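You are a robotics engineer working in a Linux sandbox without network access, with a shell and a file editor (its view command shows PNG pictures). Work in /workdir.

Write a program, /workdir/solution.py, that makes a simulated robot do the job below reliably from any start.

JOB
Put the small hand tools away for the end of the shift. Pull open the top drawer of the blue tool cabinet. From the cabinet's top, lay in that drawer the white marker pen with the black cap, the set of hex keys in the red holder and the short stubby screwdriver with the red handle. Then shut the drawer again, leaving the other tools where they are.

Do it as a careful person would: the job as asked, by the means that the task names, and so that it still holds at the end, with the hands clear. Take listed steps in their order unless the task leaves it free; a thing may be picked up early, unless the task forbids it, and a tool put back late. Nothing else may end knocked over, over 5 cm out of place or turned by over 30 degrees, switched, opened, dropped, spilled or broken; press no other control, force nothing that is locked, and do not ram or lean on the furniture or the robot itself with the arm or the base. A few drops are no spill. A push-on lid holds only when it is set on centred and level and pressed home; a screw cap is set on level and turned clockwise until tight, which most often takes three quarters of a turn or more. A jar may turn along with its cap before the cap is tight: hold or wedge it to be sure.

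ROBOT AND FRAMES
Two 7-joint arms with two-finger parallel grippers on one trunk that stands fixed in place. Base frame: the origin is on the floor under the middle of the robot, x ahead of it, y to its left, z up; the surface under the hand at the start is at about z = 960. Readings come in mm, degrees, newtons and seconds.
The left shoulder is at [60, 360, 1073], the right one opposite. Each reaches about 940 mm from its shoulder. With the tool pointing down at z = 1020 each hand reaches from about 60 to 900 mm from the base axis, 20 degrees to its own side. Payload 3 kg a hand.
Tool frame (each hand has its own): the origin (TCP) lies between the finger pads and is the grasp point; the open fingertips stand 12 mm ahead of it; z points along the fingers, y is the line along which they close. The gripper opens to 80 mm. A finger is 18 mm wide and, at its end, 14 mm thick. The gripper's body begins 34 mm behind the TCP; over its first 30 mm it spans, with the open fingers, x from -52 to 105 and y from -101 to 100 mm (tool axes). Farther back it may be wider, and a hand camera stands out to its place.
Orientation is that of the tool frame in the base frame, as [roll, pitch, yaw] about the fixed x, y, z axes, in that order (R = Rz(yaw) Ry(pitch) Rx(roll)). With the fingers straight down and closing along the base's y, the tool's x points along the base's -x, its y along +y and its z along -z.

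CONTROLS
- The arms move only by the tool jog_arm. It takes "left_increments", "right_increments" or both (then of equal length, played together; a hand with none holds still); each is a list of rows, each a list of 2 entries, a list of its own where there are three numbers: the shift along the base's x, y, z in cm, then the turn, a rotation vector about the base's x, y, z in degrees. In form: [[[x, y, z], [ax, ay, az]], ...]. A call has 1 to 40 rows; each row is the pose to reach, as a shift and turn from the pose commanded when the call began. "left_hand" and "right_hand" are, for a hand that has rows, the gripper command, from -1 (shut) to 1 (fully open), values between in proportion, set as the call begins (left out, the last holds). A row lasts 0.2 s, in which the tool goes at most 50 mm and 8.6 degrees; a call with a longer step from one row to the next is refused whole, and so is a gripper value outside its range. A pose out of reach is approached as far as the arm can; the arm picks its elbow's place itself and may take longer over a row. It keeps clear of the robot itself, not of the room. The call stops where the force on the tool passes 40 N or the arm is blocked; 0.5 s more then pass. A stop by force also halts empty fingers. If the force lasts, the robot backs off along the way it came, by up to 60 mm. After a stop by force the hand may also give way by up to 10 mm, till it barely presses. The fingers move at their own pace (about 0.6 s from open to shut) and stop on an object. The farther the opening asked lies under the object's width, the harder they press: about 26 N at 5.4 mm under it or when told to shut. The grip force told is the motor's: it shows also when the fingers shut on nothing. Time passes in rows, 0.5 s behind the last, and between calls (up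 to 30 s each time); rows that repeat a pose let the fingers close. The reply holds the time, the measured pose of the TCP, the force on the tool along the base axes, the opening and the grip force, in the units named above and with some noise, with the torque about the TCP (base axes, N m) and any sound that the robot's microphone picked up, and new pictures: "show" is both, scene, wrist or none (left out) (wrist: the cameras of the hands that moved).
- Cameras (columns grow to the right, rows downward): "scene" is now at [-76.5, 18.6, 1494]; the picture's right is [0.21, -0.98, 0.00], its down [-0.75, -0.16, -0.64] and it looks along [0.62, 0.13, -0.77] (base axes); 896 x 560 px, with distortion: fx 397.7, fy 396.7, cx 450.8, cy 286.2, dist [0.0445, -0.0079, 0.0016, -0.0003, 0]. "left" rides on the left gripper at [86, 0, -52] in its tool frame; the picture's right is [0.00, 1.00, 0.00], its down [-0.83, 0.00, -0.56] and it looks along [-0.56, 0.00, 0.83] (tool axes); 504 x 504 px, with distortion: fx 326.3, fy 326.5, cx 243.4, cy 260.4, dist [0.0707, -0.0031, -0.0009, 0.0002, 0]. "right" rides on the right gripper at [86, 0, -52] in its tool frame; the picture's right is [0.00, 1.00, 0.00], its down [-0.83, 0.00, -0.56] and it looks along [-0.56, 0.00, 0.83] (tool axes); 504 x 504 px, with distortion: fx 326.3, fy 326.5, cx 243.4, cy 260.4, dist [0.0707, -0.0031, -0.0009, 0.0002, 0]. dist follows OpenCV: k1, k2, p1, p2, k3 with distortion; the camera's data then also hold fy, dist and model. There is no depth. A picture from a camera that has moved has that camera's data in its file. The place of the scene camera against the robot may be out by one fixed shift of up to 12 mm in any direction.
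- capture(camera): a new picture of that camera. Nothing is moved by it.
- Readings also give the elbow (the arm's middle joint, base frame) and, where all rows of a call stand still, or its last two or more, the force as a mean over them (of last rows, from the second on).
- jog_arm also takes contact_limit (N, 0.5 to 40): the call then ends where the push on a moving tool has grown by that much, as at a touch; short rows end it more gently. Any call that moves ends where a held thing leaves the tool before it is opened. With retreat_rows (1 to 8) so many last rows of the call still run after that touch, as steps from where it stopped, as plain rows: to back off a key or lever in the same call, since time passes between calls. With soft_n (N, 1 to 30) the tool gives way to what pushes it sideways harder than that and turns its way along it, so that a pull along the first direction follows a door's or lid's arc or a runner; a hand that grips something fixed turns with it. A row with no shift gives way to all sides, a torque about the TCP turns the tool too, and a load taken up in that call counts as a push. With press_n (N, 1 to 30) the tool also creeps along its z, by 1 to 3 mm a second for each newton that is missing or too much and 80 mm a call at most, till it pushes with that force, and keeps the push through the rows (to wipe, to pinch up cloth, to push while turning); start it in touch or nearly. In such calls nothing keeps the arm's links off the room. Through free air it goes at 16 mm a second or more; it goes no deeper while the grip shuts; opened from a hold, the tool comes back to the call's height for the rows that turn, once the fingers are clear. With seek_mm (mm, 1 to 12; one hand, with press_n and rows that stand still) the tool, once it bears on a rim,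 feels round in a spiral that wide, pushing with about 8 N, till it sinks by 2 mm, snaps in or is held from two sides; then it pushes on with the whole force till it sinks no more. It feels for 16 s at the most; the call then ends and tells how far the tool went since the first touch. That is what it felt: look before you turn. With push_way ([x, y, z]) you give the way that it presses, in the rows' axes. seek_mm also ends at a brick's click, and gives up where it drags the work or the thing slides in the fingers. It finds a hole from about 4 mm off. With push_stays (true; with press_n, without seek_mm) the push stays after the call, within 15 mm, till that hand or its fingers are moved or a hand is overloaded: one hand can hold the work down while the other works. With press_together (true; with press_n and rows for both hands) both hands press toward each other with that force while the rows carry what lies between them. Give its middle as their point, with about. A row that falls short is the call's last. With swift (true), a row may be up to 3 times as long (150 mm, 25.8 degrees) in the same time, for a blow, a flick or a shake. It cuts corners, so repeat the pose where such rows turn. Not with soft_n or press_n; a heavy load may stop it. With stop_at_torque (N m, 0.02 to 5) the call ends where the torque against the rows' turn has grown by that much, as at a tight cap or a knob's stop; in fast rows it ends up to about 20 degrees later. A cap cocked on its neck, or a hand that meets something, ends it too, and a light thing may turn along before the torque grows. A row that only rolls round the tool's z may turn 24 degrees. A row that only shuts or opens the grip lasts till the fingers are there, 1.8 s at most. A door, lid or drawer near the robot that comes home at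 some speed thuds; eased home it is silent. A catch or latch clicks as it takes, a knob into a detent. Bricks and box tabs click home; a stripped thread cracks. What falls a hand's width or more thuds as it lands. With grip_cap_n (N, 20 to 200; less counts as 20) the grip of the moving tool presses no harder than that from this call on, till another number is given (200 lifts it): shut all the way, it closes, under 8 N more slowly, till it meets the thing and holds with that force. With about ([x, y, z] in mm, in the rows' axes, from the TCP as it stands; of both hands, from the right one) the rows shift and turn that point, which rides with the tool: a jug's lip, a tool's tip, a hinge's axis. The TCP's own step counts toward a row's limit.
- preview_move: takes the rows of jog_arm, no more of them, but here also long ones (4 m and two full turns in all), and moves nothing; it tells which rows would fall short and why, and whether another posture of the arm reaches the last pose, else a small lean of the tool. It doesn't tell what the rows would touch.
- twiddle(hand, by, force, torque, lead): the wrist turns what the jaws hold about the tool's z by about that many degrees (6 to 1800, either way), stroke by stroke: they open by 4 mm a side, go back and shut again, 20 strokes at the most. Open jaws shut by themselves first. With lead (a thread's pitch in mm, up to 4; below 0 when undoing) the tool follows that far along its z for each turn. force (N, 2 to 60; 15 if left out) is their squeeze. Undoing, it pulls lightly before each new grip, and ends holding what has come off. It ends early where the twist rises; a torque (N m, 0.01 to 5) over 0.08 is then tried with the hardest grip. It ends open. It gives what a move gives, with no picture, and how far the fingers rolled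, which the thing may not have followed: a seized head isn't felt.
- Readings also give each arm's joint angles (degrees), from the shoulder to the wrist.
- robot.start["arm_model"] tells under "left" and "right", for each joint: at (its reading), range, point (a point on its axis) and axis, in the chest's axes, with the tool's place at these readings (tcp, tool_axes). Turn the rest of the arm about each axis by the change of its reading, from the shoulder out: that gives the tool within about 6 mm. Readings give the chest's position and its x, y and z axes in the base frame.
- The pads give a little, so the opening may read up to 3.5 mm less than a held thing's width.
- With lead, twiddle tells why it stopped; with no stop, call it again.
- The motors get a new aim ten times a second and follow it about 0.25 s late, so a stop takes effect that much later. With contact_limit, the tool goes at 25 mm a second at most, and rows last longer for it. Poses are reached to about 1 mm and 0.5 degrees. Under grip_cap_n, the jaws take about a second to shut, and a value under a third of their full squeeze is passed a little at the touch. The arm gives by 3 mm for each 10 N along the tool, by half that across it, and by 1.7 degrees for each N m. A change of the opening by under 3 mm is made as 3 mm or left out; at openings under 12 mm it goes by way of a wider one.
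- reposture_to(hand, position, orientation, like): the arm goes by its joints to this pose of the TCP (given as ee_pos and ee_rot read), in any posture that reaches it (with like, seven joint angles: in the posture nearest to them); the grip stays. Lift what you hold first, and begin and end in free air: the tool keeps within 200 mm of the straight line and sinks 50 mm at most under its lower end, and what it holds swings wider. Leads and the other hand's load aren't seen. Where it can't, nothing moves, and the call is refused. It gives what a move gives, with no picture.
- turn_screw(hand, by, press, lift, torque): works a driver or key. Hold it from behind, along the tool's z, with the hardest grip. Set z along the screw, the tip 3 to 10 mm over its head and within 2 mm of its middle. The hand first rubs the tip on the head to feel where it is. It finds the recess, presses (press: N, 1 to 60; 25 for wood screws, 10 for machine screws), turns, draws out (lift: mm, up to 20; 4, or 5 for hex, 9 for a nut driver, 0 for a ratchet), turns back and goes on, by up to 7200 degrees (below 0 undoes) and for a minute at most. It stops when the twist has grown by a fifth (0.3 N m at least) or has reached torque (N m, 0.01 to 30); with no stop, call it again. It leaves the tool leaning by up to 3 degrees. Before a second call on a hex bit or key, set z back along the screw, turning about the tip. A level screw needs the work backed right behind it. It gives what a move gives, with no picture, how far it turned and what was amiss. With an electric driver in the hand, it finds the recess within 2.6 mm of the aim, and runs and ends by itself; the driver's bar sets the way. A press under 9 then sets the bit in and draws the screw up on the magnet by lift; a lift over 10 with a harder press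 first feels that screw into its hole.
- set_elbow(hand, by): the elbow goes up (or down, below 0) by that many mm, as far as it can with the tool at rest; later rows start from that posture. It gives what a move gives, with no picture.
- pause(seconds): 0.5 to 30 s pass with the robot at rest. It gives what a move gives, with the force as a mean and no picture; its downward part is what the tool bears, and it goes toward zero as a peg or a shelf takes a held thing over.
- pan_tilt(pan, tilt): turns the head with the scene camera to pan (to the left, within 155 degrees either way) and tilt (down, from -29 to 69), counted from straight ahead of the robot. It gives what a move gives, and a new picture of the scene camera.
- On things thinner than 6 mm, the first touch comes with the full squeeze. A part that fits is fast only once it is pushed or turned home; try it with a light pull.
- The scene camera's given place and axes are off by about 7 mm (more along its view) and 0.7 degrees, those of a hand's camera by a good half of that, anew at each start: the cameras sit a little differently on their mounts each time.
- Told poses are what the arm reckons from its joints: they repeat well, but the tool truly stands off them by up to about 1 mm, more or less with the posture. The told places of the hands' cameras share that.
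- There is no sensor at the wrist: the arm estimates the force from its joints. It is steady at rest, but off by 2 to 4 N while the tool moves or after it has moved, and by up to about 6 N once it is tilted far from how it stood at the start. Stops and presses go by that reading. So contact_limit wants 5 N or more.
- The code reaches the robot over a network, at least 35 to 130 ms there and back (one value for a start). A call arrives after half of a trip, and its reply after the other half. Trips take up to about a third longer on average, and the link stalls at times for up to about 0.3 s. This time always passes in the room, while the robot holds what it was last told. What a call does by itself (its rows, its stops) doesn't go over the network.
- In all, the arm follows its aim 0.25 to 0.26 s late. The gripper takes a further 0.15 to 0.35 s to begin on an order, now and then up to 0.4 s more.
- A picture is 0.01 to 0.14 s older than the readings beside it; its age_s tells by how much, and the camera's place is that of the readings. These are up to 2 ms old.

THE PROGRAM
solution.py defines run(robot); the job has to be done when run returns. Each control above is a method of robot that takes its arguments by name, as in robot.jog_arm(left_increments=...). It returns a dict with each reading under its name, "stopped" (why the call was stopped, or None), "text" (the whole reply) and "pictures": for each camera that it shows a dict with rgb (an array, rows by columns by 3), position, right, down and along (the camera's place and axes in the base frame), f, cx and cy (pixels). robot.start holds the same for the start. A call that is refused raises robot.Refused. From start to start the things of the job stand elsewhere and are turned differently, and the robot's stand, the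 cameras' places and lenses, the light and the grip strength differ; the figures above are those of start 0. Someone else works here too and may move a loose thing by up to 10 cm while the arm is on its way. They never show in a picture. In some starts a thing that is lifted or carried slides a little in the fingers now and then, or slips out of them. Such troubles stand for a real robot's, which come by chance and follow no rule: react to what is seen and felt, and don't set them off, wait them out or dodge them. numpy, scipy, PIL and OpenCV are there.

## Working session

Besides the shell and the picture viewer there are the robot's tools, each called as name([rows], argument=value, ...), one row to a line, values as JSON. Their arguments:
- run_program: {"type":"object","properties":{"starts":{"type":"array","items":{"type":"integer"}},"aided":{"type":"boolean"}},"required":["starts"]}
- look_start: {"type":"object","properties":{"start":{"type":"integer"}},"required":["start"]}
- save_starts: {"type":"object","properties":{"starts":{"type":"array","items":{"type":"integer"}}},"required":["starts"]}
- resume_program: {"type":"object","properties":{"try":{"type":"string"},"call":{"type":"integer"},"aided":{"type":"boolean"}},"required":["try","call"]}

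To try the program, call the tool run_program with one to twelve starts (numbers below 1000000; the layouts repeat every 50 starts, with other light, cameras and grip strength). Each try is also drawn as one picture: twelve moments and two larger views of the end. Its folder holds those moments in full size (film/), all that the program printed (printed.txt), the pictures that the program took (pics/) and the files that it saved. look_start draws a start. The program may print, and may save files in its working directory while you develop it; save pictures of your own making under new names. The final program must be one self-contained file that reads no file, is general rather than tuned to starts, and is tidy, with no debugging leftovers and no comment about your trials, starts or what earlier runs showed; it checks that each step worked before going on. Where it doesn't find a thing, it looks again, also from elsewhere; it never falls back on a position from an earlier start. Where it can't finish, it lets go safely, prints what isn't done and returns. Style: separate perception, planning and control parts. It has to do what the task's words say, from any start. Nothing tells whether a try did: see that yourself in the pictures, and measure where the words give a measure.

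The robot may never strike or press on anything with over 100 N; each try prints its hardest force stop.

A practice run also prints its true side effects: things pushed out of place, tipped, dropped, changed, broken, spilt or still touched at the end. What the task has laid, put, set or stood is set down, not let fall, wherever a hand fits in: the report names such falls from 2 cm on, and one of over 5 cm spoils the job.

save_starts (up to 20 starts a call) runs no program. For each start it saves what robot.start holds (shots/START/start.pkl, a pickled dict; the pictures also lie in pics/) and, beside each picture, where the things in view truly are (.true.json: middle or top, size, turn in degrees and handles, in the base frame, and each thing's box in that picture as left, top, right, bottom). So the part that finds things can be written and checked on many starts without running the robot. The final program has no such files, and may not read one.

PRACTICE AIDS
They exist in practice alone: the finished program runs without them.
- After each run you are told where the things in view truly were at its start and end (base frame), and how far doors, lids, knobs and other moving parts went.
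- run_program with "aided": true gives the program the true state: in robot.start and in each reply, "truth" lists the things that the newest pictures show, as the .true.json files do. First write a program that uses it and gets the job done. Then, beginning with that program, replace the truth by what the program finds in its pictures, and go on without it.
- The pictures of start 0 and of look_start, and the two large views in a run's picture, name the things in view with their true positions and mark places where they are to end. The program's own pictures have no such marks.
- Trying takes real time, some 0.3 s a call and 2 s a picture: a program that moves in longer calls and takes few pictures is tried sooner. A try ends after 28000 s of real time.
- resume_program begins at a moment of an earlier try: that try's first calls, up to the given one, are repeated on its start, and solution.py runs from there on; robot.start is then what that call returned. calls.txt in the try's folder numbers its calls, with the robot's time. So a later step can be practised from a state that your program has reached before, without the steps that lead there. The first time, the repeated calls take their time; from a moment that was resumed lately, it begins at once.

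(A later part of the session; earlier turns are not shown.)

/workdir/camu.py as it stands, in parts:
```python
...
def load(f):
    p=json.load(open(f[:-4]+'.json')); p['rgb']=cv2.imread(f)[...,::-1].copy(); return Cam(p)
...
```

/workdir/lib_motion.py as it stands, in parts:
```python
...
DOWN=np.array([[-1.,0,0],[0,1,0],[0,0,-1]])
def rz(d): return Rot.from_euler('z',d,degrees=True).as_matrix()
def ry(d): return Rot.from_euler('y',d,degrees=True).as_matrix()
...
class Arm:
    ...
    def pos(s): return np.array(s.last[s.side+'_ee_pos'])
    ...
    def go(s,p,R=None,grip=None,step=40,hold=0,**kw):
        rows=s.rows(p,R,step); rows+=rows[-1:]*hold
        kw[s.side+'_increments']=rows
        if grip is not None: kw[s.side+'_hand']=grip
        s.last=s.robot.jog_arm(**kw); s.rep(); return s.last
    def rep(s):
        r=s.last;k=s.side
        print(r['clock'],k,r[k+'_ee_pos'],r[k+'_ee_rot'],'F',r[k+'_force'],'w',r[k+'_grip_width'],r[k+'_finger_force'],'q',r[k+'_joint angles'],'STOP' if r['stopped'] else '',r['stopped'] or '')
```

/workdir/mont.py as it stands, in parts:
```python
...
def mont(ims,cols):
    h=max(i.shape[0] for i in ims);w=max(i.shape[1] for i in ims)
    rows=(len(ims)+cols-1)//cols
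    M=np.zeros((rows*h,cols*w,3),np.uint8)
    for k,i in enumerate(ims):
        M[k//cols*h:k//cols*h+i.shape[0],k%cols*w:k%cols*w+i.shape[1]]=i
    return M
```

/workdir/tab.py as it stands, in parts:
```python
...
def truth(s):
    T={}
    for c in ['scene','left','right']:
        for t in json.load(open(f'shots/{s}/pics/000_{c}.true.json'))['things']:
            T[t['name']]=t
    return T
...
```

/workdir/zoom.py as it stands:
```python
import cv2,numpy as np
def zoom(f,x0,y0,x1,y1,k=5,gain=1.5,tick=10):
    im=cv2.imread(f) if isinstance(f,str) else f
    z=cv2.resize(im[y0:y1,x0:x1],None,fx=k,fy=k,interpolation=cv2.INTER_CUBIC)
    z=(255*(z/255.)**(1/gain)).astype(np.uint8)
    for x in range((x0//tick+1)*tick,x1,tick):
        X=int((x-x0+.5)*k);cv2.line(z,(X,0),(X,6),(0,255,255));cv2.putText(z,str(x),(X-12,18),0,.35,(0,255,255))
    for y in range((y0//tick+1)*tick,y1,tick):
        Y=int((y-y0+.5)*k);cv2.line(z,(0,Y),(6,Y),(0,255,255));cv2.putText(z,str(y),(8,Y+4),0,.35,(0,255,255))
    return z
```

```bash
cd /workdir; cat > kin.py <<'E'
import numpy as np
from scipy.spatial.transform import Rotation as Rot
def skew(a): return np.array([[0,-a[2],a[1]],[a[2],0,-a[0]],[-a[1],a[0],0]])
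class Chain:
    def __init__(s,start,side):
        m=start['arm_model'][side]; C=np.array(start['chest axes']).T; o=np.array(start['chest position'])
        s.at=np.array(m['at']);s.lo,s.hi=np.array(m['range']).T
        s.pt=np.array(m['point'])@C.T+o; ax=np.array(m['axis'])@C.T; s.ax=ax/np.linalg.norm(ax,axis=1)[:,None]
        s.tcp=C@m['tcp']+o; s.R0=Rot.from_matrix(C@np.array(m['tool_axes']).T).as_matrix()
        s.K=[skew(a) for a in s.ax]; s.K2=[k@k for k in s.K]
    def fk(s,q):
        R=np.eye(3);t=np.zeros(3);P=[];A=[]
        for i,d in enumerate(np.radians(q-s.at)):
            P.append(R@s.pt[i]+t);A.append(R@s.ax[i])
            Ri=np.eye(3)+np.sin(d)*s.K[i]+(1-np.cos(d))*s.K2[i]
            t=t+R@(s.pt[i]-Ri@s.pt[i]);R=R@Ri
        return R@s.tcp+t,R@s.R0,np.array(P),np.array(A)
    def ik(s,p,R,q,it=100,margin=3):
        q=np.array(q,float)
        for _ in range(it):
            t,Rc,P,A=s.fk(q)
            e=np.r_[(p-t)/300,Rot.from_matrix(R@Rc.T).as_rotvec()]
            if np.abs(e).max()<1e-3: return q
            J=np.r_[np.cross(A,t-P).T/300,A.T]
            dq=J.T@np.linalg.solve(J@J.T+2e-3*np.eye(6),e)
            dq*=min(1,.3/np.abs(dq).max())
            q=np.clip(q+np.degrees(dq),s.lo+margin,s.hi-margin)
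        return None
E
python3 -c "
from kin import *;from tab import *
np.set_printoptions(suppress=True,precision=1)
d=pickle.load(open('shots/0/start.pkl','rb'))
c=Chain(d,'right')
t,R,P,A=c.fk(np.array([52.6, -53.9, -93.8, 158.5, -14.5, 50.1, -105.3]));print(t,Rot.from_matrix(R).as_euler('xyz',degrees=True))
for q4 in [6,15,27,35,45,55,140,160,174]:
    t,R,P,A=c.fk(np.array([0,0,0,q4,0,90,0.]));print(q4,np.linalg.norm(P[4]-P[0]))
out=[]
for s in range(35):
    T=truth(s)
    for n in ['marker pen','hex key set','stubby screwdriver']:
        t=T[n];p=np.array(t.get('handles',[t['centre']])[0])
        r=[]
        for sy in (-360,360):
            v=p[:2]-[60,sy];D=np.linalg.norm(v);a=(t['yaw']-np.degrees(np.arctan2(v[1],v[0]))+90)%180-90
            al=next((x for x in range(0,60) if np.hypot(D-207*np.sin(np.radians(x))-88*np.cos(np.radians(x)),975+207*np.cos(np.radians(x))-88*np.sin(np.radians(x))-1073)<712),99)
            r.append((int(D),al,int(a)))
        if min(r)[1]>0: print(s,n,p,'R',r[0],'L',r[1])
"

```

```text
[ 380.5 -400.   899.4] [179.9  50.  -89.9]
6 707.727800217838
15 715.6436814056535
27 719.3894076836503
35 717.5438566982338
45 710.3656778774795
55 697.829311732042
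140 399.58816149305653
160 291.80427199203416
174 212.50796330262665
2 hex key set [ 842. -230.  974.] R (792, 1, 38) L (979, 99, 85)
2 stubby screwdriver [823.  25. 976.] R (854, 18, 34) L (833, 12, 84)
6 stubby screwdriver [854. -70. 976.] R (845, 15, 4) L (902, 36, 53)
7 hex key set [ 870. -220.  974.] R (822, 9, -10) L (996, 99, 34)
9 stubby screwdriver [ 846. -116.  976.] R (823, 9, 34) L (918, 44, 83)
10 hex key set [844. -26. 974.] R (852, 17, -84) L (873, 24, -34)
14 stubby screwdriver [835.  13. 976.] R (860, 20, -84) L (849, 16, -34)
16 stubby screwdriver [869.  75. 976.] R (918, 44, -32) L (857, 19, 15)
17 stubby screwdriver [846.  19. 976.] R (872, 24, 59) L (856, 19, -71)
18 stubby screwdriver [769.   1. 976.] R (795, 2, -40) L (794, 1, 12)
20 stubby screwdriver [902.  51. 976.] R (936, 99, -81) L (896, 33, -34)
21 stubby screwdriver [876. -24. 976.] R (882, 27, 49) L (901, 35, -82)
24 stubby screwdriver [ 857. -183.  976.] R (816, 7, 6) L (964, 99, 53)
26 stubby screwdriver [ 845. -150.  976.] R (812, 6, 69) L (936, 99, -62)
27 stubby screwdriver [818.  20. 976.] R (847, 16, 52) L (830, 11, -76)
28 hex key set [816. -74. 974.] R (808, 5, 73) L (871, 24, -56)
29 stubby screwdriver [856.   9. 976.] R (877, 26, 38) L (869, 23, 86)
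30 stubby screwdriver [842. -86. 976.] R (828, 10, 68) L (900, 34, -62)
32 stubby screwdriver [854. 165. 976.] R (951, 99, 32) L (817, 7, 79)
33 stubby screwdriver [862. -60. 976.] R (856, 19, 73) L (905, 37, -58)
34 stubby screwdriver [865. -65. 976.] R (857, 19, 40) L (910, 39, 88)
```

```bash
cd /workdir; cat > t1.py <<'E'
from kin import *;from tab import *
from lib_motion import *
np.set_printoptions(suppress=True,precision=0,linewidth=200)
def frame(z,x):
    z=np.array(z,float);z/=np.linalg.norm(z);x=np.array(x,float);x-=z*(x@z);x/=np.linalg.norm(x)
    return np.array([x,np.cross(z,x),z]).T
d=pickle.load(open('shots/0/start.pkl','rb'))
c=Chain(d,'right')
rng=np.random.default_rng(0)
for y,psi,side in [(100,15,1),(100,15,-1),(0,0,1)]:
  R=frame([np.cos(np.radians(psi)),np.sin(np.radians(psi)),0],[0,side,0])
  for x in (400,160):
    print('y',y,'psi',psi,'side',side,'x',x)
    S=[]
    for k in range(40):
        q=c.ik(np.array([x,y,913.]),R,rng.uniform(c.lo,c.hi)*.7,margin=6)
        if q is not None:
            t,_,P,A=c.fk(q)
            if P[3][2]>1150: S.append(np.r_[q,P[3],P[4]])
    for s in sorted(S,key=lambda s:-s[9])[:4]: print('  ',s[:7],s[7:10],s[10:])
E
python3 t1.py
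```

```text
y 100 psi 15 side 1 x 400
   [  69.   23.    0.  137. -124.   78. -106.] [ 132. -172. 1331.] [206.  22. 998.]
   [  38.   27.   30.  138. -131.   88. -112.] [ 195. -200. 1324.] [209.  14. 994.]
   [  23.   32.   44.  139. -136.   94. -117.] [ 237. -221. 1310.] [210.   8. 991.]
   [-158.  -33. -134.  139. -137.   94. -118.] [ 241. -223. 1308.] [210.   7. 991.]
y 100 psi 15 side 1 x 160
   [  99.   22.    4.  140.  -92.   91. -108.] [  22. -170. 1336.] [-33.  20. 997.]
   [  85.   23.   19.  140.  -95.   96. -108.] [  51. -164. 1334.] [-33.  19. 997.]
   [ -98.  -23. -158.  140.  -95.   97. -108.] [  58. -162. 1333.] [-33.  19. 997.]
   [ 158.   36.  -54.  141.  -76.   64. -110.] [-123. -214. 1300.] [-32.  17. 996.]
y 100 psi 15 side -1 x 400
   [  56.   24.   13.  137. -127.   82.   71.] [ 158. -183. 1330.] [207.  19. 996.]
   [ 104.   29.  -35.  135. -117.   66.   80.] [  55. -144. 1318.] [ 204.   32. 1000.]
   [  30.   29.   38.  138. -134.   91.   65.] [ 218. -211. 1317.] [210.  11. 993.]
   [-158.  -33. -134.  139. -137.   94.   62.] [ 241. -223. 1308.] [210.   7. 991.]
y 100 psi 15 side -1 x 160
   [ 82.  23.  22. 140. -95.  97.  72.] [  58. -162. 1333.] [-33.  20. 996.]
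   [ 74.  25.  29. 140. -97. 100.  71.] [  74. -159. 1330.] [-33.  19. 996.]
   [-43. -26. 146. 140. -84.  77.  71.] [ -56. -191. 1327.] [-33.  19. 996.]
   [-36. -28. 140. 140. -82.  74.  71.] [ -73. -196. 1322.] [-33.  19. 996.]
y 0 psi 0 side 1 x 400
   [  42.   21.   26.  146. -115.   92. -107.] [ 171. -212. 1342.] [193. -26. 997.]
   [-158.  -26. -135.  147. -120.  100. -111.] [ 216. -234. 1331.] [193. -31. 995.]
   [-158.  -26. -135.  147. -120.  100. -111.] [ 216. -234. 1331.] [193. -31. 995.]
   [-158.  -26. -135.  147. -120.  100. -111.] [ 216. -234. 1331.] [193. -31. 995.]
y 0 psi 0 side 1 x 160
   [ 128.   19.  -20.  148.  -70.   89. -106.] [ -27. -204. 1346.] [-47. -24. 998.]
   [  60.   26.   46.  146.  -81.  111. -101.] [ 103. -164. 1331.] [-47. -17. 999.]
   [ 158.   27.  -49.  148.  -63.   77. -110.] [ -94. -231. 1330.] [-47. -30. 996.]
   [ 158.   27.  -49.  148.  -63.   77. -110.] [ -94. -231. 1330.] [-47. -30. 996.]
```

```bash
cd /workdir; cat > e2.py <<'E'
def frame(z,x):
    z=np.array(z,float);z/=np.linalg.norm(z);x=np.array(x,float);x-=z*(x@z);x/=np.linalg.norm(x)
    return np.array([x,np.cross(z,x),z]).T
def run(robot):
    A=Arm(robot,'right');L=Arm(robot,'left')
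    T={t['name']:t for t in robot.start['truth']}
    hx,hy,hz=T['top tool cabinet drawer']['handles'][0]
    robot.pan_tilt(pan=0,tilt=60)
    L.go([480,420,1200],DOWN)
    psi=np.radians(15)
    R=frame([np.cos(psi),np.sin(psi),0],[0,1,0])
    A.go([350,100,1120],rz(45)@DOWN)
    A.go([hx-70,100,1020],R,show='both')
    A.go([hx-50,100,913],R,show='both',grip=0.4)
    if abs(A.pos[2]-913)>5: return
    A.go([hx+3,100,913],R,show='both',contact_limit=8)
    A.go(A.pos,R,grip=-1,hold=4,show='both')
    p=A.pos
    for d in [3,6,10,20,40,80,120,160,200]:
        A.go(p-[d,0,0],R,step=10,hold=2)
        print([t.get('now') for t in A.last['truth'] if 'top tool' in t['name']])
    A.go(A.pos,R,grip=0.4,hold=4,show='both')
    A.go(A.pos-[35,0,0],R,show='both')
    A.go(A.pos+[0,0,180],R,show='both')
    A.go([330,0,1120],DOWN,show='both')
E
cat lib_motion.py e2.py > solution.py
```

```text
(no output)
```

run_program(starts=[0], aided=true)

```text
start 0: the program ran to its end; ended at 13 s after 5 calls; force stops 0; side effects: none; picture: runs/006_start0/film.png
truly, at the start (base frame, mm): top tool cabinet drawer middle [571.0, 0.0, 872.0], slid to 0.0 (shut 0.0, open 375.0); marker pen middle [495.0, -148.0, 969.0], turned 73.0 degrees; hex key set middle [769.0, -87.0, 974.0], turned -72.0 degrees; stubby screwdriver middle [635.0, -200.0, 976.0], turned -95.0 degrees; wire brush middle [488.0, 76.0, 980.0], turned -83.0 degrees; spirit level middle [646.0, 99.0, 986.0], turned -83.0 degrees; hex key middle [509.0, 298.0, 962.0], turned 7.0 degrees; flat screwdriver middle [755.0, 143.0, 975.0], turned -95.0 degrees; second tool cabinet drawer middle [571.0, 0.0, 779.0], slid to 0.0 (shut 0.0, open 375.0)
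truly, at the end (base frame, mm): top tool cabinet drawer middle [571.0, 0.0, 872.0], slid to 0.0 (shut 0.0, open 375.0); marker pen middle [495.0, -148.0, 969.0], turned 73.0 degrees; hex key set middle [769.0, -87.0, 974.0], turned -72.0 degrees; stubby screwdriver middle [635.0, -200.0, 976.0], turned -95.0 degrees; wire brush middle [488.0, 76.0, 980.0], turned -83.0 degrees; hex key middle [509.0, 298.0, 962.0], turned 7.0 degrees; spirit level middle [646.0, 99.0, 986.0], turned -83.0 degrees; second tool cabinet drawer middle [571.0, 0.0, 779.0], slid to 0.0 (shut 0.0, open 375.0); flat screwdriver middle [755.0, 143.0, 975.0], turned -95.0 degrees; third tool cabinet drawer middle [571.0, 0.0, 685.0], slid to 0.0 (shut 0.0, open 375.0)
truly, parts that move: top tool cabinet drawer slides from 0 (shut) to 375 (open) mm: 0 at the start, 0 to 0 on the way, 0 at the end; second tool cabinet drawer slides from 0 (shut) to 375 (open) mm: 0 at the start, 0 to 0 on the way, 0 at the end; third tool cabinet drawer slides from 0 (shut) to 375 (open) mm: 0 at the start, 0 to 0 on the way, 0 at the end
3.4 left [479.5, 420.5, 1199.8] [-179.8, 0.0, 179.9] F [-0.9, -1.3, 0.6] w 79.9 0.0 q [8.1, -25.4, -13.4, 124.9, -5.6, 79.9, -3.1]  
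6.1 right [349.7, 100.7, 1119.4] [179.9, 0.0, -135.1] F [1.1, -0.8, -0.7] w 79.9 0.1 q [26.9, -2.8, 30.4, 114.2, 1.6, 68.3, 11.7]  
11.4 right [341.7, 99.3, 1049.8] [112.8, 21.5, 137.4] F [-0.1, -2.7, -2.0] w 79.9 0.0 q [-21.4, -62.9, 89.6, 137.2, 150.2, 13.2, -17.6]  
12.7 right [341.6, 99.8, 1050.0] [112.8, 21.6, 137.4] F [-0.2, -2.7, -2.2] w 56.0 0.1 q [-21.4, -62.8, 89.6, 137.1, 150.0, 13.2, -17.6]
```

```bash
cd /workdir; d=$(ls -d runs/* | tail -1); cat $d/printed.txt; ls $d/pics | grep png | tr '\n' ' '
```

```text
3.4 left [479.5, 420.5, 1199.8] [-179.8, 0.0, 179.9] F [-0.9, -1.3, 0.6] w 79.9 0.0 q [8.1, -25.4, -13.4, 124.9, -5.6, 79.9, -3.1]  
6.1 right [349.7, 100.7, 1119.4] [179.9, 0.0, -135.1] F [1.1, -0.8, -0.7] w 79.9 0.1 q [26.9, -2.8, 30.4, 114.2, 1.6, 68.3, 11.7]  
11.4 right [341.7, 99.3, 1049.8] [112.8, 21.5, 137.4] F [-0.1, -2.7, -2.0] w 79.9 0.0 q [-21.4, -62.9, 89.6, 137.2, 150.2, 13.2, -17.6]  
12.7 right [341.6, 99.8, 1050.0] [112.8, 21.6, 137.4] F [-0.2, -2.7, -2.2] w 56.0 0.1 q [-21.4, -62.8, 89.6, 137.1, 150.0, 13.2, -17.6]  
000_left.png 000_right.png 000_scene.png 001_scene.png 004_right.png 004_scene.png 005_right.png 005_scene.png 
```

```bash
cd /workdir; cat >> lib_motion.py <<'E'
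    def repost(s,p,R,like):
        s.last=s.robot.reposture_to(hand=s.side,position=[float(v) for v in p],orientation=list(Rot.from_matrix(R).as_euler('xyz',degrees=True)),like=[float(v) for v in like]); s.rep()
def frame(z,x):
    z=np.array(z,float);z/=np.linalg.norm(z);x=np.array(x,float);x-=z*(x@z);x/=np.linalg.norm(x)
    return np.array([x,np.cross(z,x),z]).T
E
cat > e2.py <<'E'
def run(robot):
    A=Arm(robot,'right');L=Arm(robot,'left')
    T={t['name']:t for t in robot.start['truth']}
    hx,hy,hz=T['top tool cabinet drawer']['handles'][0]
    robot.pan_tilt(pan=0,tilt=60)
    L.go([480,420,1200],DOWN)
    psi=np.radians(15)
    R=frame([np.cos(psi),np.sin(psi),0],[0,1,0])
    A.go([350,100,1150],DOWN)
    A.repost([hx-90,100,1050],R,[56,24,13,137,-120,82,-108]);print(A.last['text'])
    A.go([hx-50,100,913],R,show='both',grip=0.4)
    if abs(A.pos[2]-913)>5: return
    A.go([hx+3,100,913],R,show='both',contact_limit=8)
    A.go(A.pos,R,grip=-1,hold=4,show='both')
    p=A.pos
    for d in [3,6,10,20,40,80,120,160,200]:
        A.go(p-[d,0,0],R,step=10,hold=2)
        print([t.get('now') for t in A.last['truth'] if 'top tool' in t['name']])
    A.go(A.pos,R,grip=0.4,hold=4,show='both')
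    A.go(A.pos-[30,0,0],R,show='both')
    A.go(A.pos+[0,0,180],R,show='both')
    A.repost([330,0,1150],DOWN,[45,-20,0,130,0,80,45])
    A.go([330,0,1120],DOWN,show='both')
E
cat lib_motion.py e2.py > solution.py
```

```text
(no output)
```

run_program(starts=[0], aided=true)

```text
start 0: the program ran to its end; ended at 41 s after 21 calls; force stops 0; side effects: none; picture: runs/007_start0/film.png
truly, at the start (base frame, mm): top tool cabinet drawer middle [571.0, 0.0, 872.0], slid to 0.0 (shut 0.0, open 375.0); marker pen middle [495.0, -148.0, 969.0], turned 73.0 degrees; hex key set middle [769.0, -87.0, 974.0], turned -72.0 degrees; stubby screwdriver middle [635.0, -200.0, 976.0], turned -95.0 degrees; wire brush middle [488.0, 76.0, 980.0], turned -83.0 degrees; spirit level middle [646.0, 99.0, 986.0], turned -83.0 degrees; hex key middle [509.0, 298.0, 962.0], turned 7.0 degrees; flat screwdriver middle [755.0, 143.0, 975.0], turned -95.0 degrees; second tool cabinet drawer middle [571.0, 0.0, 779.0], slid to 0.0 (shut 0.0, open 375.0)
truly, at the end (base frame, mm): top tool cabinet drawer middle [371.0, 0.0, 872.0], slid to 200.3 (shut 0.0, open 375.0); marker pen middle [495.0, -148.0, 969.0], turned 73.0 degrees; top tool cabinet drawer inside top [461.0, 0.0, 852.0], turned -90.0 degrees; hex key set middle [769.0, -87.0, 974.0], turned -72.0 degrees; stubby screwdriver middle [635.0, -200.0, 976.0], turned -95.0 degrees; wire brush middle [488.0, 76.0, 980.0], turned -83.0 degrees; hex key middle [509.0, 298.0, 962.0], turned 7.0 degrees; spirit level middle [646.0, 99.0, 986.0], turned -83.0 degrees; flat screwdriver middle [755.0, 143.0, 975.0], turned -95.0 degrees
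truly, parts that move: top tool cabinet drawer slides from 0 (shut) to 375 (open) mm: 0 at the start, 0 to 200.3 on the way, 200.3 at the end; second tool cabinet drawer slides from 0 (shut) to 375 (open) mm: 0 at the start, 0 to 0 on the way, 0 at the end; third tool cabinet drawer slides from 0 (shut) to 375 (open) mm: 0 at the start, 0 to 0 on the way, 0 at the end; fourth tool cabinet drawer slides from 0 (shut) to 375 (open) mm: 0 at the start, 0 to 0 on the way, 0 at the end
chest position: [0.1, 0.2, 1072.9]
chest axes: [[1.0, 0.0, 0.0], [0.0, 1.0, 0.0001], [0.0, -0.0001, 1.0]]
head pan, tilt: [0.1, 60.0]
12.8 right [357.6, 99.7, 913.0] [90.2, 0.1, 105.1] F [-1.2, -1.2, -3.6] w 56.0 0.0 q [45.5, 24.7, 28.6, 140.4, -124.9, 89.4, -111.1]  
15.5 right [411.3, 100.3, 913.4] [90.2, 0.1, 105.1] F [-1.8, -0.7, -4.4] w 56.0 0.1 q [42.5, 25.7, 24.6, 136.9, -131.0, 85.0, -111.5]  
17.1 right [411.3, 100.6, 916.3] [89.4, -0.1, 105.1] F [-3.3, -3.2, 3.2] w 23.9 26.0 q [42.7, 25.6, 24.5, 137.0, -131.1, 85.7, -111.2]  
18.2 right [411.2, 100.5, 916.2] [89.9, 0.0, 104.6] F [2.8, -1.5, 1.3] w 23.9 26.4 q [42.7, 25.5, 24.7, 136.8, -130.3, 85.3, -111.7]  
[0.4]
19.4 right [408.4, 100.4, 916.2] [90.0, 0.0, 104.6] F [9.3, 0.9, 0.1] w 23.9 26.2 q [42.9, 25.4, 24.8, 137.1, -130.0, 85.4, -111.7]  
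[3.1]
20.5 right [399.0, 100.3, 916.1] [90.0, 0.0, 105.1] F [5.7, -0.3, 3.6] w 23.9 26.0 q [43.4, 25.0, 25.3, 137.9, -129.4, 86.0, -111.4]  
[12.7]
21.7 right [390.4, 100.4, 916.3] [90.0, 0.0, 105.1] F [1.6, -3.9, 4.4] w 23.9 25.9 q [44.0, 24.8, 25.8, 138.5, -128.5, 86.6, -111.3]  
[21.3]
23.0 right [369.7, 100.6, 916.1] [90.0, 0.0, 105.2] F [-0.1, -3.5, 0.5] w 23.9 25.7 q [45.4, 24.3, 27.1, 139.8, -126.2, 88.0, -111.1]  
[41.6]
24.8 right [332.1, 100.5, 916.4] [90.0, 0.0, 105.1] F [0.1, -4.9, 2.2] w 23.9 26.0 q [48.2, 23.9, 29.7, 141.5, -121.4, 91.0, -110.9]  
[79.4]
26.7 right [291.1, 100.4, 916.0] [90.0, 0.0, 105.0] F [0.2, -5.2, 3.4] w 23.9 26.3 q [51.3, 23.9, 32.5, 142.6, -116.1, 94.3, -110.6]  
[120.4]
28.5 right [251.7, 100.5, 916.2] [90.0, 0.0, 105.0] F [-0.5, -4.9, 3.1] w 23.9 25.6 q [53.1, 24.9, 36.6, 142.9, -111.5, 98.1, -110.5]  
[159.9]
30.4 right [211.1, 100.4, 916.1] [90.0, 0.0, 105.0] F [2.3, -5.4, 1.8] w 23.9 25.5 q [56.7, 26.0, 39.2, 142.4, -106.4, 101.5, -110.2]  
[200.3]
32.8 right [211.1, 100.4, 916.1] [90.0, 0.0, 105.0] F [-0.7, -0.9, -3.9] w 56.0 0.0 q [56.8, 26.0, 39.1, 142.4, -106.4, 101.5, -110.2]  
33.6 right [179.3, 101.1, 914.3] [90.5, -0.1, 105.0] F [-2.3, -1.2, -3.6] w 56.0 0.1 q [59.6, 27.4, 41.0, 141.4, -102.7, 103.8, -109.9]  
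35.2 right [178.7, 101.6, 1094.4] [90.1, 0.1, 105.1] F [-0.3, -0.4, -3.7] w 56.0 0.0 q [53.7, -10.1, 45.6, 145.9, -90.0, 80.4, -131.0]  
40.2 right [330.1, 0.6, 1150.2] [-180.0, -0.1, 179.7] F [-0.9, -0.4, -1.3] w 56.0 0.0 q [43.2, -19.8, 8.7, 127.7, 3.2, 71.9, 50.8]  
40.9 right [330.0, -0.9, 1120.2] [180.0, -0.1, -179.8] F [0.4, -1.0, 0.3] w 56.0 0.0 q [43.1, -19.2, 9.0, 131.6, 3.3, 67.5, 50.1]
```

```bash
cd /workdir; d=$(ls -d runs/* | tail -1); cat $d/printed.txt | grep -v '^left_'; ls $d/pics | grep png | tr '\n' ' '
```

```text
3.4 left [479.5, 420.5, 1199.8] [-179.8, 0.0, 179.9] F [-0.9, -1.3, 0.6] w 79.9 0.0 q [8.1, -25.4, -13.4, 124.9, -5.6, 79.9, -3.1]  
6.3 right [349.5, 100.5, 1149.8] [-179.9, 0.0, 179.9] F [1.0, -0.9, -0.9] w 79.9 0.1 q [21.6, -3.9, 35.3, 110.6, 2.3, 72.7, 56.2]  
11.2 right [318.2, 99.9, 1049.6] [89.8, -0.1, 104.9] F [-2.0, -1.2, -3.1] w 79.9 0.0 q [45.0, -0.7, 34.0, 145.4, -111.6, 75.2, -122.2]  
clock: 11.2
right_ee_pos: [318.2, 99.9, 1049.6]
right_ee_rot: [89.8, -0.1, 104.9]
right_force: [-2.0, -1.2, -3.1]
right_wrist_torque: [0.3, -0.39, 0.05]
right_grip_width: 79.9
right_finger_force: 0.0
right_joint angles: [45.0, -0.7, 34.0, 145.4, -111.6, 75.2, -122.2]
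right_elbow: [73.0, -282.0, 1390.0]
chest position: [0.1, 0.2, 1072.9]
chest axes: [[1.0, 0.0, 0.0], [0.0, 1.0, 0.0001], [0.0, -0.0001, 1.0]]
head pan, tilt: [0.1, 60.0]
12.8 right [357.6, 99.7, 913.0] [90.2, 0.1, 105.1] F [-1.2, -1.2, -3.6] w 56.0 0.0 q [45.5, 24.7, 28.6, 140.4, -124.9, 89.4, -111.1]  
15.5 right [411.3, 100.3, 913.4] [90.2, 0.1, 105.1] F [-1.8, -0.7, -4.4] w 56.0 0.1 q [42.5, 25.7, 24.6, 136.9, -131.0, 85.0, -111.5]  
17.1 right [411.3, 100.6, 916.3] [89.4, -0.1, 105.1] F [-3.3, -3.2, 3.2] w 23.9 26.0 q [42.7, 25.6, 24.5, 137.0, -131.1, 85.7, -111.2]  
18.2 right [411.2, 100.5, 916.2] [89.9, 0.0, 104.6] F [2.8, -1.5, 1.3] w 23.9 26.4 q [42.7, 25.5, 24.7, 136.8, -130.3, 85.3, -111.7]  
[0.4]
19.4 right [408.4, 100.4, 916.2] [90.0, 0.0, 104.6] F [9.3, 0.9, 0.1] w 23.9 26.2 q [42.9, 25.4, 24.8, 137.1, -130.0, 85.4, -111.7]  
[3.1]
20.5 right [399.0, 100.3, 916.1] [90.0, 0.0, 105.1] F [5.7, -0.3, 3.6] w 23.9 26.0 q [43.4, 25.0, 25.3, 137.9, -129.4, 86.0, -111.4]  
[12.7]
21.7 right [390.4, 100.4, 916.3] [90.0, 0.0, 105.1] F [1.6, -3.9, 4.4] w 23.9 25.9 q [44.0, 24.8, 25.8, 138.5, -128.5, 86.6, -111.3]  
[21.3]
23.0 right [369.7, 100.6, 916.1] [90.0, 0.0, 105.2] F [-0.1, -3.5, 0.5] w 23.9 25.7 q [45.4, 24.3, 27.1, 139.8, -126.2, 88.0, -111.1]  
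[41.6]
24.8 right [332.1, 100.5, 916.4] [90.0, 0.0, 105.1] F [0.1, -4.9, 2.2] w 23.9 26.0 q [48.2, 23.9, 29.7, 141.5, -121.4, 91.0, -110.9]  
[79.4]
26.7 right [291.1, 100.4, 916.0] [90.0, 0.0, 105.0] F [0.2, -5.2, 3.4] w 23.9 26.3 q [51.3, 23.9, 32.5, 142.6, -116.1, 94.3, -110.6]  
[120.4]
28.5 right [251.7, 100.5, 916.2] [90.0, 0.0, 105.0] F [-0.5, -4.9, 3.1] w 23.9 25.6 q [53.1, 24.9, 36.6, 142.9, -111.5, 98.1, -110.5]  
[159.9]
30.4 right [211.1, 100.4, 916.1] [90.0, 0.0, 105.0] F [2.3, -5.4, 1.8] w 23.9 25.5 q [56.7, 26.0, 39.2, 142.4, -106.4, 101.5, -110.2]  
[200.3]
32.8 right [211.1, 100.4, 916.1] [90.0, 0.0, 105.0] F [-0.7, -0.9, -3.9] w 56.0 0.0 q [56.8, 26.0, 39.1, 142.4, -106.4, 101.5, -110.2]  
33.6 right [179.3, 101.1, 914.3] [90.5, -0.1, 105.0] F [-2.3, -1.2, -3.6] w 56.0 0.1 q [59.6, 27.4, 41.0, 141.4, -102.7, 103.8, -109.9]  
35.2 right [178.7, 101.6, 1094.4] [90.1, 0.1, 105.1] F [-0.3, -0.4, -3.7] w 56.0 0.0 q [53.7, -10.1, 45.6, 145.9, -90.0, 80.4, -131.0]  
40.2 right [330.1, 0.6, 1150.2] [-180.0, -0.1, 179.7] F [-0.9, -0.4, -1.3] w 56.0 0.0 q [43.2, -19.8, 8.7, 127.7, 3.2, 71.9, 50.8]  
40.9 right [330.0, -0.9, 1120.2] [180.0, -0.1, -179.8] F [0.4, -1.0, 0.3] w 56.0 0.0 q [43.1, -19.2, 9.0, 131.6, 3.3, 67.5, 50.1]  
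000_left.png 000_right.png 000_scene.png 001_scene.png 006_right.png 006_scene.png 007_right.png 007_scene.png 008_right.png 008_scene.png 020_right.png 020_scene.png 021_right.png 021_scene.png 022_right.png 022_scene.png 025_right.png 025_scene.png 
```

```bash
cd /workdir; python3 -c "
from zoom import *;from mont import *
d='runs/007_start0/pics/'
a=zoom(d+'008_scene.png',250,100,550,350,2,1.3,50);b=zoom(d+'025_scene.png',200,60,700,400,2,1.3,50)[:,:]
c=cv2.imread(d+'008_right.png');e=cv2.imread(d+'025_right.png')
top=np.hstack([cv2.copyMakeBorder(a,0,180,0,0,0),b]);bot=np.hstack([c,e,cv2.imread(d+'006_right.png')])
cv2.imwrite('v/b.png',np.vstack([top,cv2.copyMakeBorder(bot,0,0,0,88,0)]))
"
```

```text
(no output)
```

View /workdir/v/b.png

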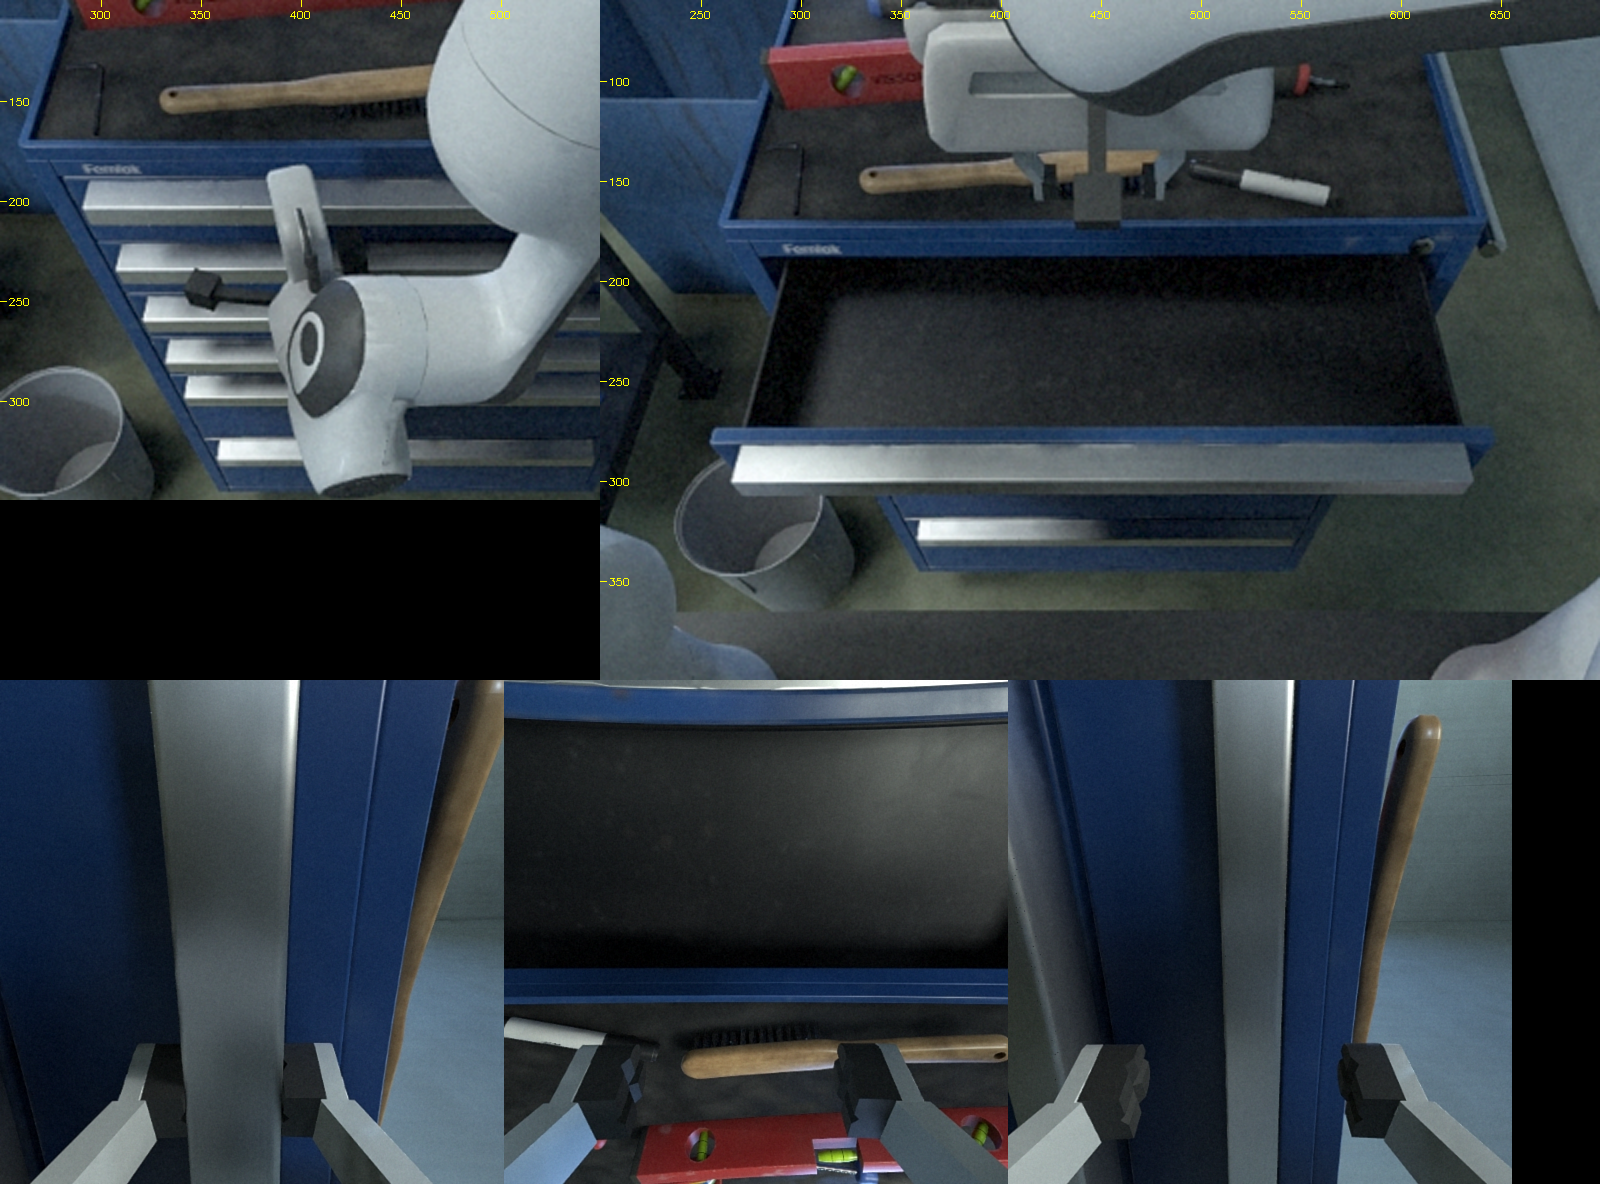

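```bash
cd /workdir; sed -i "s/^        print(r\['clock'\],k,/        print(r['clock'],k,/" lib_motion.py; cat > e3.py <<'E'
import builtins
LOG=open('log.txt','w')
def print(*a): builtins.print(*a,file=LOG,flush=True)
def lookat(P,dist,yaw,elev):
    # camera looks at P along a direction with given yaw and downward elevation
    R=rz(yaw)@ry(-(90-elev-34.2))@DOWN
    al=R@np.array([-.5625,0,.8268])
    return np.array(P)-dist*al-R@np.array([86,0,-52.]),R
def run(robot):
    A=Arm(robot,'right');L=Arm(robot,'left')
    T={t['name']:t for t in robot.start['truth']}
    L.go([480,420,1200],DOWN)
    A.go([480,-100,1200],DOWN)
    L.go(*lookat([470,-100,1260],330,-90,20),show='wrist')
    A.go([480,-100,1200],rz(90)@DOWN)
    robot.capture(camera='left')
    L.go(*lookat([480,-100,1215],200,-90,15),show='wrist')
    A.go([480,-100,1200],rz(45)@DOWN)
    robot.capture(camera='left')
    L.go([480,420,1200],DOWN)
    for n in ['marker pen','stubby screwdriver','hex key set']:
        c=np.array(T[n]['centre'])
        A.go(*lookat(c,160,0,56),show='wrist')
        A.go(*lookat(c,160,70,56),show='wrist')
        if n=='hex key set':
            A.go(*lookat(c+[0,0,40],160,120,56))
            A.go(*lookat(c,170,175,85),show='wrist')
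    A.go([700,-300,1100],DOWN)
    for tilt in (0,15,30):
      for x in range(840,1000,5):
        R=ry(-tilt)@DOWN
        t=robot.preview_move(right_increments=[[list((np.array([x,-360,976])-A.pos)/10),list(Rot.from_matrix(R@A.R.T).as_rotvec(degrees=True))]])['text']
        if 'short' in t and 'row 1' in t: print(tilt,x,t);break
E
cat lib_motion.py e3.py > solution.py
```

```text
(no output)
```

run_program(starts=[5], aided=true)

```text
start 5: the program ran to its end; ended at 46 s after 67 calls; force stops 0; side effects: none; picture: runs/008_start5/film.png
truly, at the start (base frame, mm): top tool cabinet drawer middle [521.0, 50.0, 872.0], slid to 0.0 (shut 0.0, open 375.0); marker pen middle [512.0, -192.0, 969.0], turned 66.0 degrees; hex key set middle [732.0, -178.0, 974.0], turned 77.0 degrees; stubby screwdriver middle [652.0, -211.0, 976.0], turned -98.0 degrees; flat screwdriver middle [689.0, 193.0, 975.0], turned -95.0 degrees; spirit level middle [579.0, 149.0, 986.0], turned -83.0 degrees; hex key middle [459.0, 348.0, 962.0], turned 7.0 degrees; wire brush middle [438.0, 126.0, 980.0], turned -82.0 degrees
truly, at the end (base frame, mm): top tool cabinet drawer middle [521.0, 50.0, 872.0], slid to 0.0 (shut 0.0, open 375.0); marker pen middle [512.0, -192.0, 969.0], turned 66.0 degrees; hex key set middle [732.0, -178.0, 974.0], turned 77.0 degrees; stubby screwdriver middle [652.0, -211.0, 976.0], turned -98.0 degrees; hex key middle [459.0, 348.0, 962.0], turned 7.0 degrees; spirit level middle [579.0, 149.0, 986.0], turned -83.0 degrees; flat screwdriver middle [689.0, 193.0, 975.0], turned -95.0 degrees; wire brush middle [438.0, 126.0, 980.0], turned -82.0 degrees
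truly, parts that move: top tool cabinet drawer slides from 0 (shut) to 375 (open) mm: 0 at the start, 0 to 0 on the way, 0 at the end; second tool cabinet drawer slides from 0 (shut) to 375 (open) mm: 0 at the start, 0 to 0 on the way, 0 at the end; third tool cabinet drawer slides from 0 (shut) to 375 (open) mm: 0 at the start, 0 to 0 on the way, 0 at the end
```

```bash
cd /workdir; d=$(ls -d runs/* | tail -1); ls $d; cat $d/log.txt | cut -c1-220| tail -14; ls $d/pics | grep png | tr '\n' ' '
```

```text
calls.txt
film
film.png
log.txt
pics
printed.txt
solution.py
13.7 right [479.9, -99.7, 1200.2] [-180.0, 0.1, -135.1] F [2.6, -0.5, -1.8] w 79.9 0.1 q [15.9, -12.8, 14.2, 113.4, 3.2, 79.0, -15.7]  
17.3 left [480.0, 420.5, 1201.1] [-180.0, 0.0, 180.0] F [-1.5, -0.6, 1.0] w 79.9 0.0 q [-2.3, -24.7, -4.8, 124.8, -2.1, 79.8, -6.3]  
19.3 right [508.3, -192.5, 1049.7] [179.8, -0.2, 179.7] F [2.0, 0.5, 2.0] w 79.9 0.0 q [7.6, -10.5, 12.4, 133.5, 3.0, 56.9, 18.5]  
22.0 right [510.8, -195.4, 1048.9] [-179.8, -0.3, -109.4] F [-0.2, -2.0, 0.3] w 79.9 0.1 q [13.1, -10.1, 6.8, 133.4, 1.0, 56.7, -51.3]  
24.8 right [648.1, -211.5, 1055.9] [179.9, -0.1, 179.5] F [1.4, 1.2, 1.5] w 79.9 0.0 q [10.0, 10.8, 4.4, 106.8, -0.8, 62.4, 15.2]  
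27.6 right [651.0, -214.2, 1056.4] [-179.7, -0.2, -109.5] F [1.0, 1.2, 0.1] w 79.9 0.0 q [4.9, 11.2, 9.7, 106.5, -2.5, 62.4, -54.9]  
30.4 right [727.8, -177.8, 1054.7] [179.7, -0.5, 179.5] F [1.4, 0.4, 0.6] w 79.9 0.1 q [13.4, 27.0, 2.2, 83.2, -0.7, 70.2, 16.1]  
33.2 right [730.9, -181.4, 1053.4] [-179.8, 0.1, -109.7] F [2.8, 1.3, 4.7] w 79.9 0.0 q [5.4, 27.4, 12.1, 83.5, -6.0, 69.5, -52.1]  
35.3 right [733.7, -181.8, 1094.7] [179.8, -0.3, -59.9] F [2.3, 0.6, -0.4] w 79.9 0.2 q [0.5, 28.1, 19.2, 77.4, -9.5, 76.2, -100.2]  
37.7 right [697.7, -174.9, 1056.6] [-179.9, -29.3, -5.2] F [1.0, -0.3, -3.2] w 79.9 0.1 q [-4.0, 11.2, 21.5, 116.1, -30.5, 29.0, -135.1]  
43.3 right [699.9, -299.5, 1099.9] [180.0, 0.2, 179.9] F [1.1, 0.0, 0.3] w 79.9 0.0 q [1.2, 15.6, 4.8, 93.7, -1.4, 70.5, 6.4]  
0 865 right hand would fall short: row 1 (row 1: the arm is stretched; short by 7.0 mm and 0.0 degrees; no clear posture reaches the last pose from here; it does with the tool turned by [21.0, -21.0, 0.0] degrees about t
15 920 right hand would fall short: row 1 (row 1: the arm is stretched; short by 10.0 mm and 1.0 degrees; no clear posture reaches the last pose from here; it does with the tool turned by [0.0, -30.0, 0.0] degrees about 
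30 965 right hand would fall short: row 1 (row 1: the arm is stretched; short by 11.0 mm and 1.0 degrees; no clear posture reaches the last pose from here)
000_left.png 000_right.png 000_scene.png 003_left.png 006_left.png 007_left.png 010_left.png 012_right.png 014_right.png 015_right.png 017_right.png 018_right.png 020_right.png 022_right.png 
```

```bash
cd /workdir; python3 -c "
from zoom import *;from mont import *
d='runs/008_start5/pics/'
ims=[zoom(d+'003_left.png',140,130,350,370,2,1.3,20),zoom(d+'006_left.png',120,130,370,370,2,1.3,20),zoom(d+'007_left.png',120,150,370,390,2,1.3,20)]
r=[zoom(d+f'{k:03d}_right.png',120,160,370,370,2,1.6,20) for k in (12,15,17,18,20,22)]
cv2.imwrite('v/b.png',np.vstack([mont(ims,3),mont(r,3)]))
"
```

```text
(no output)
```

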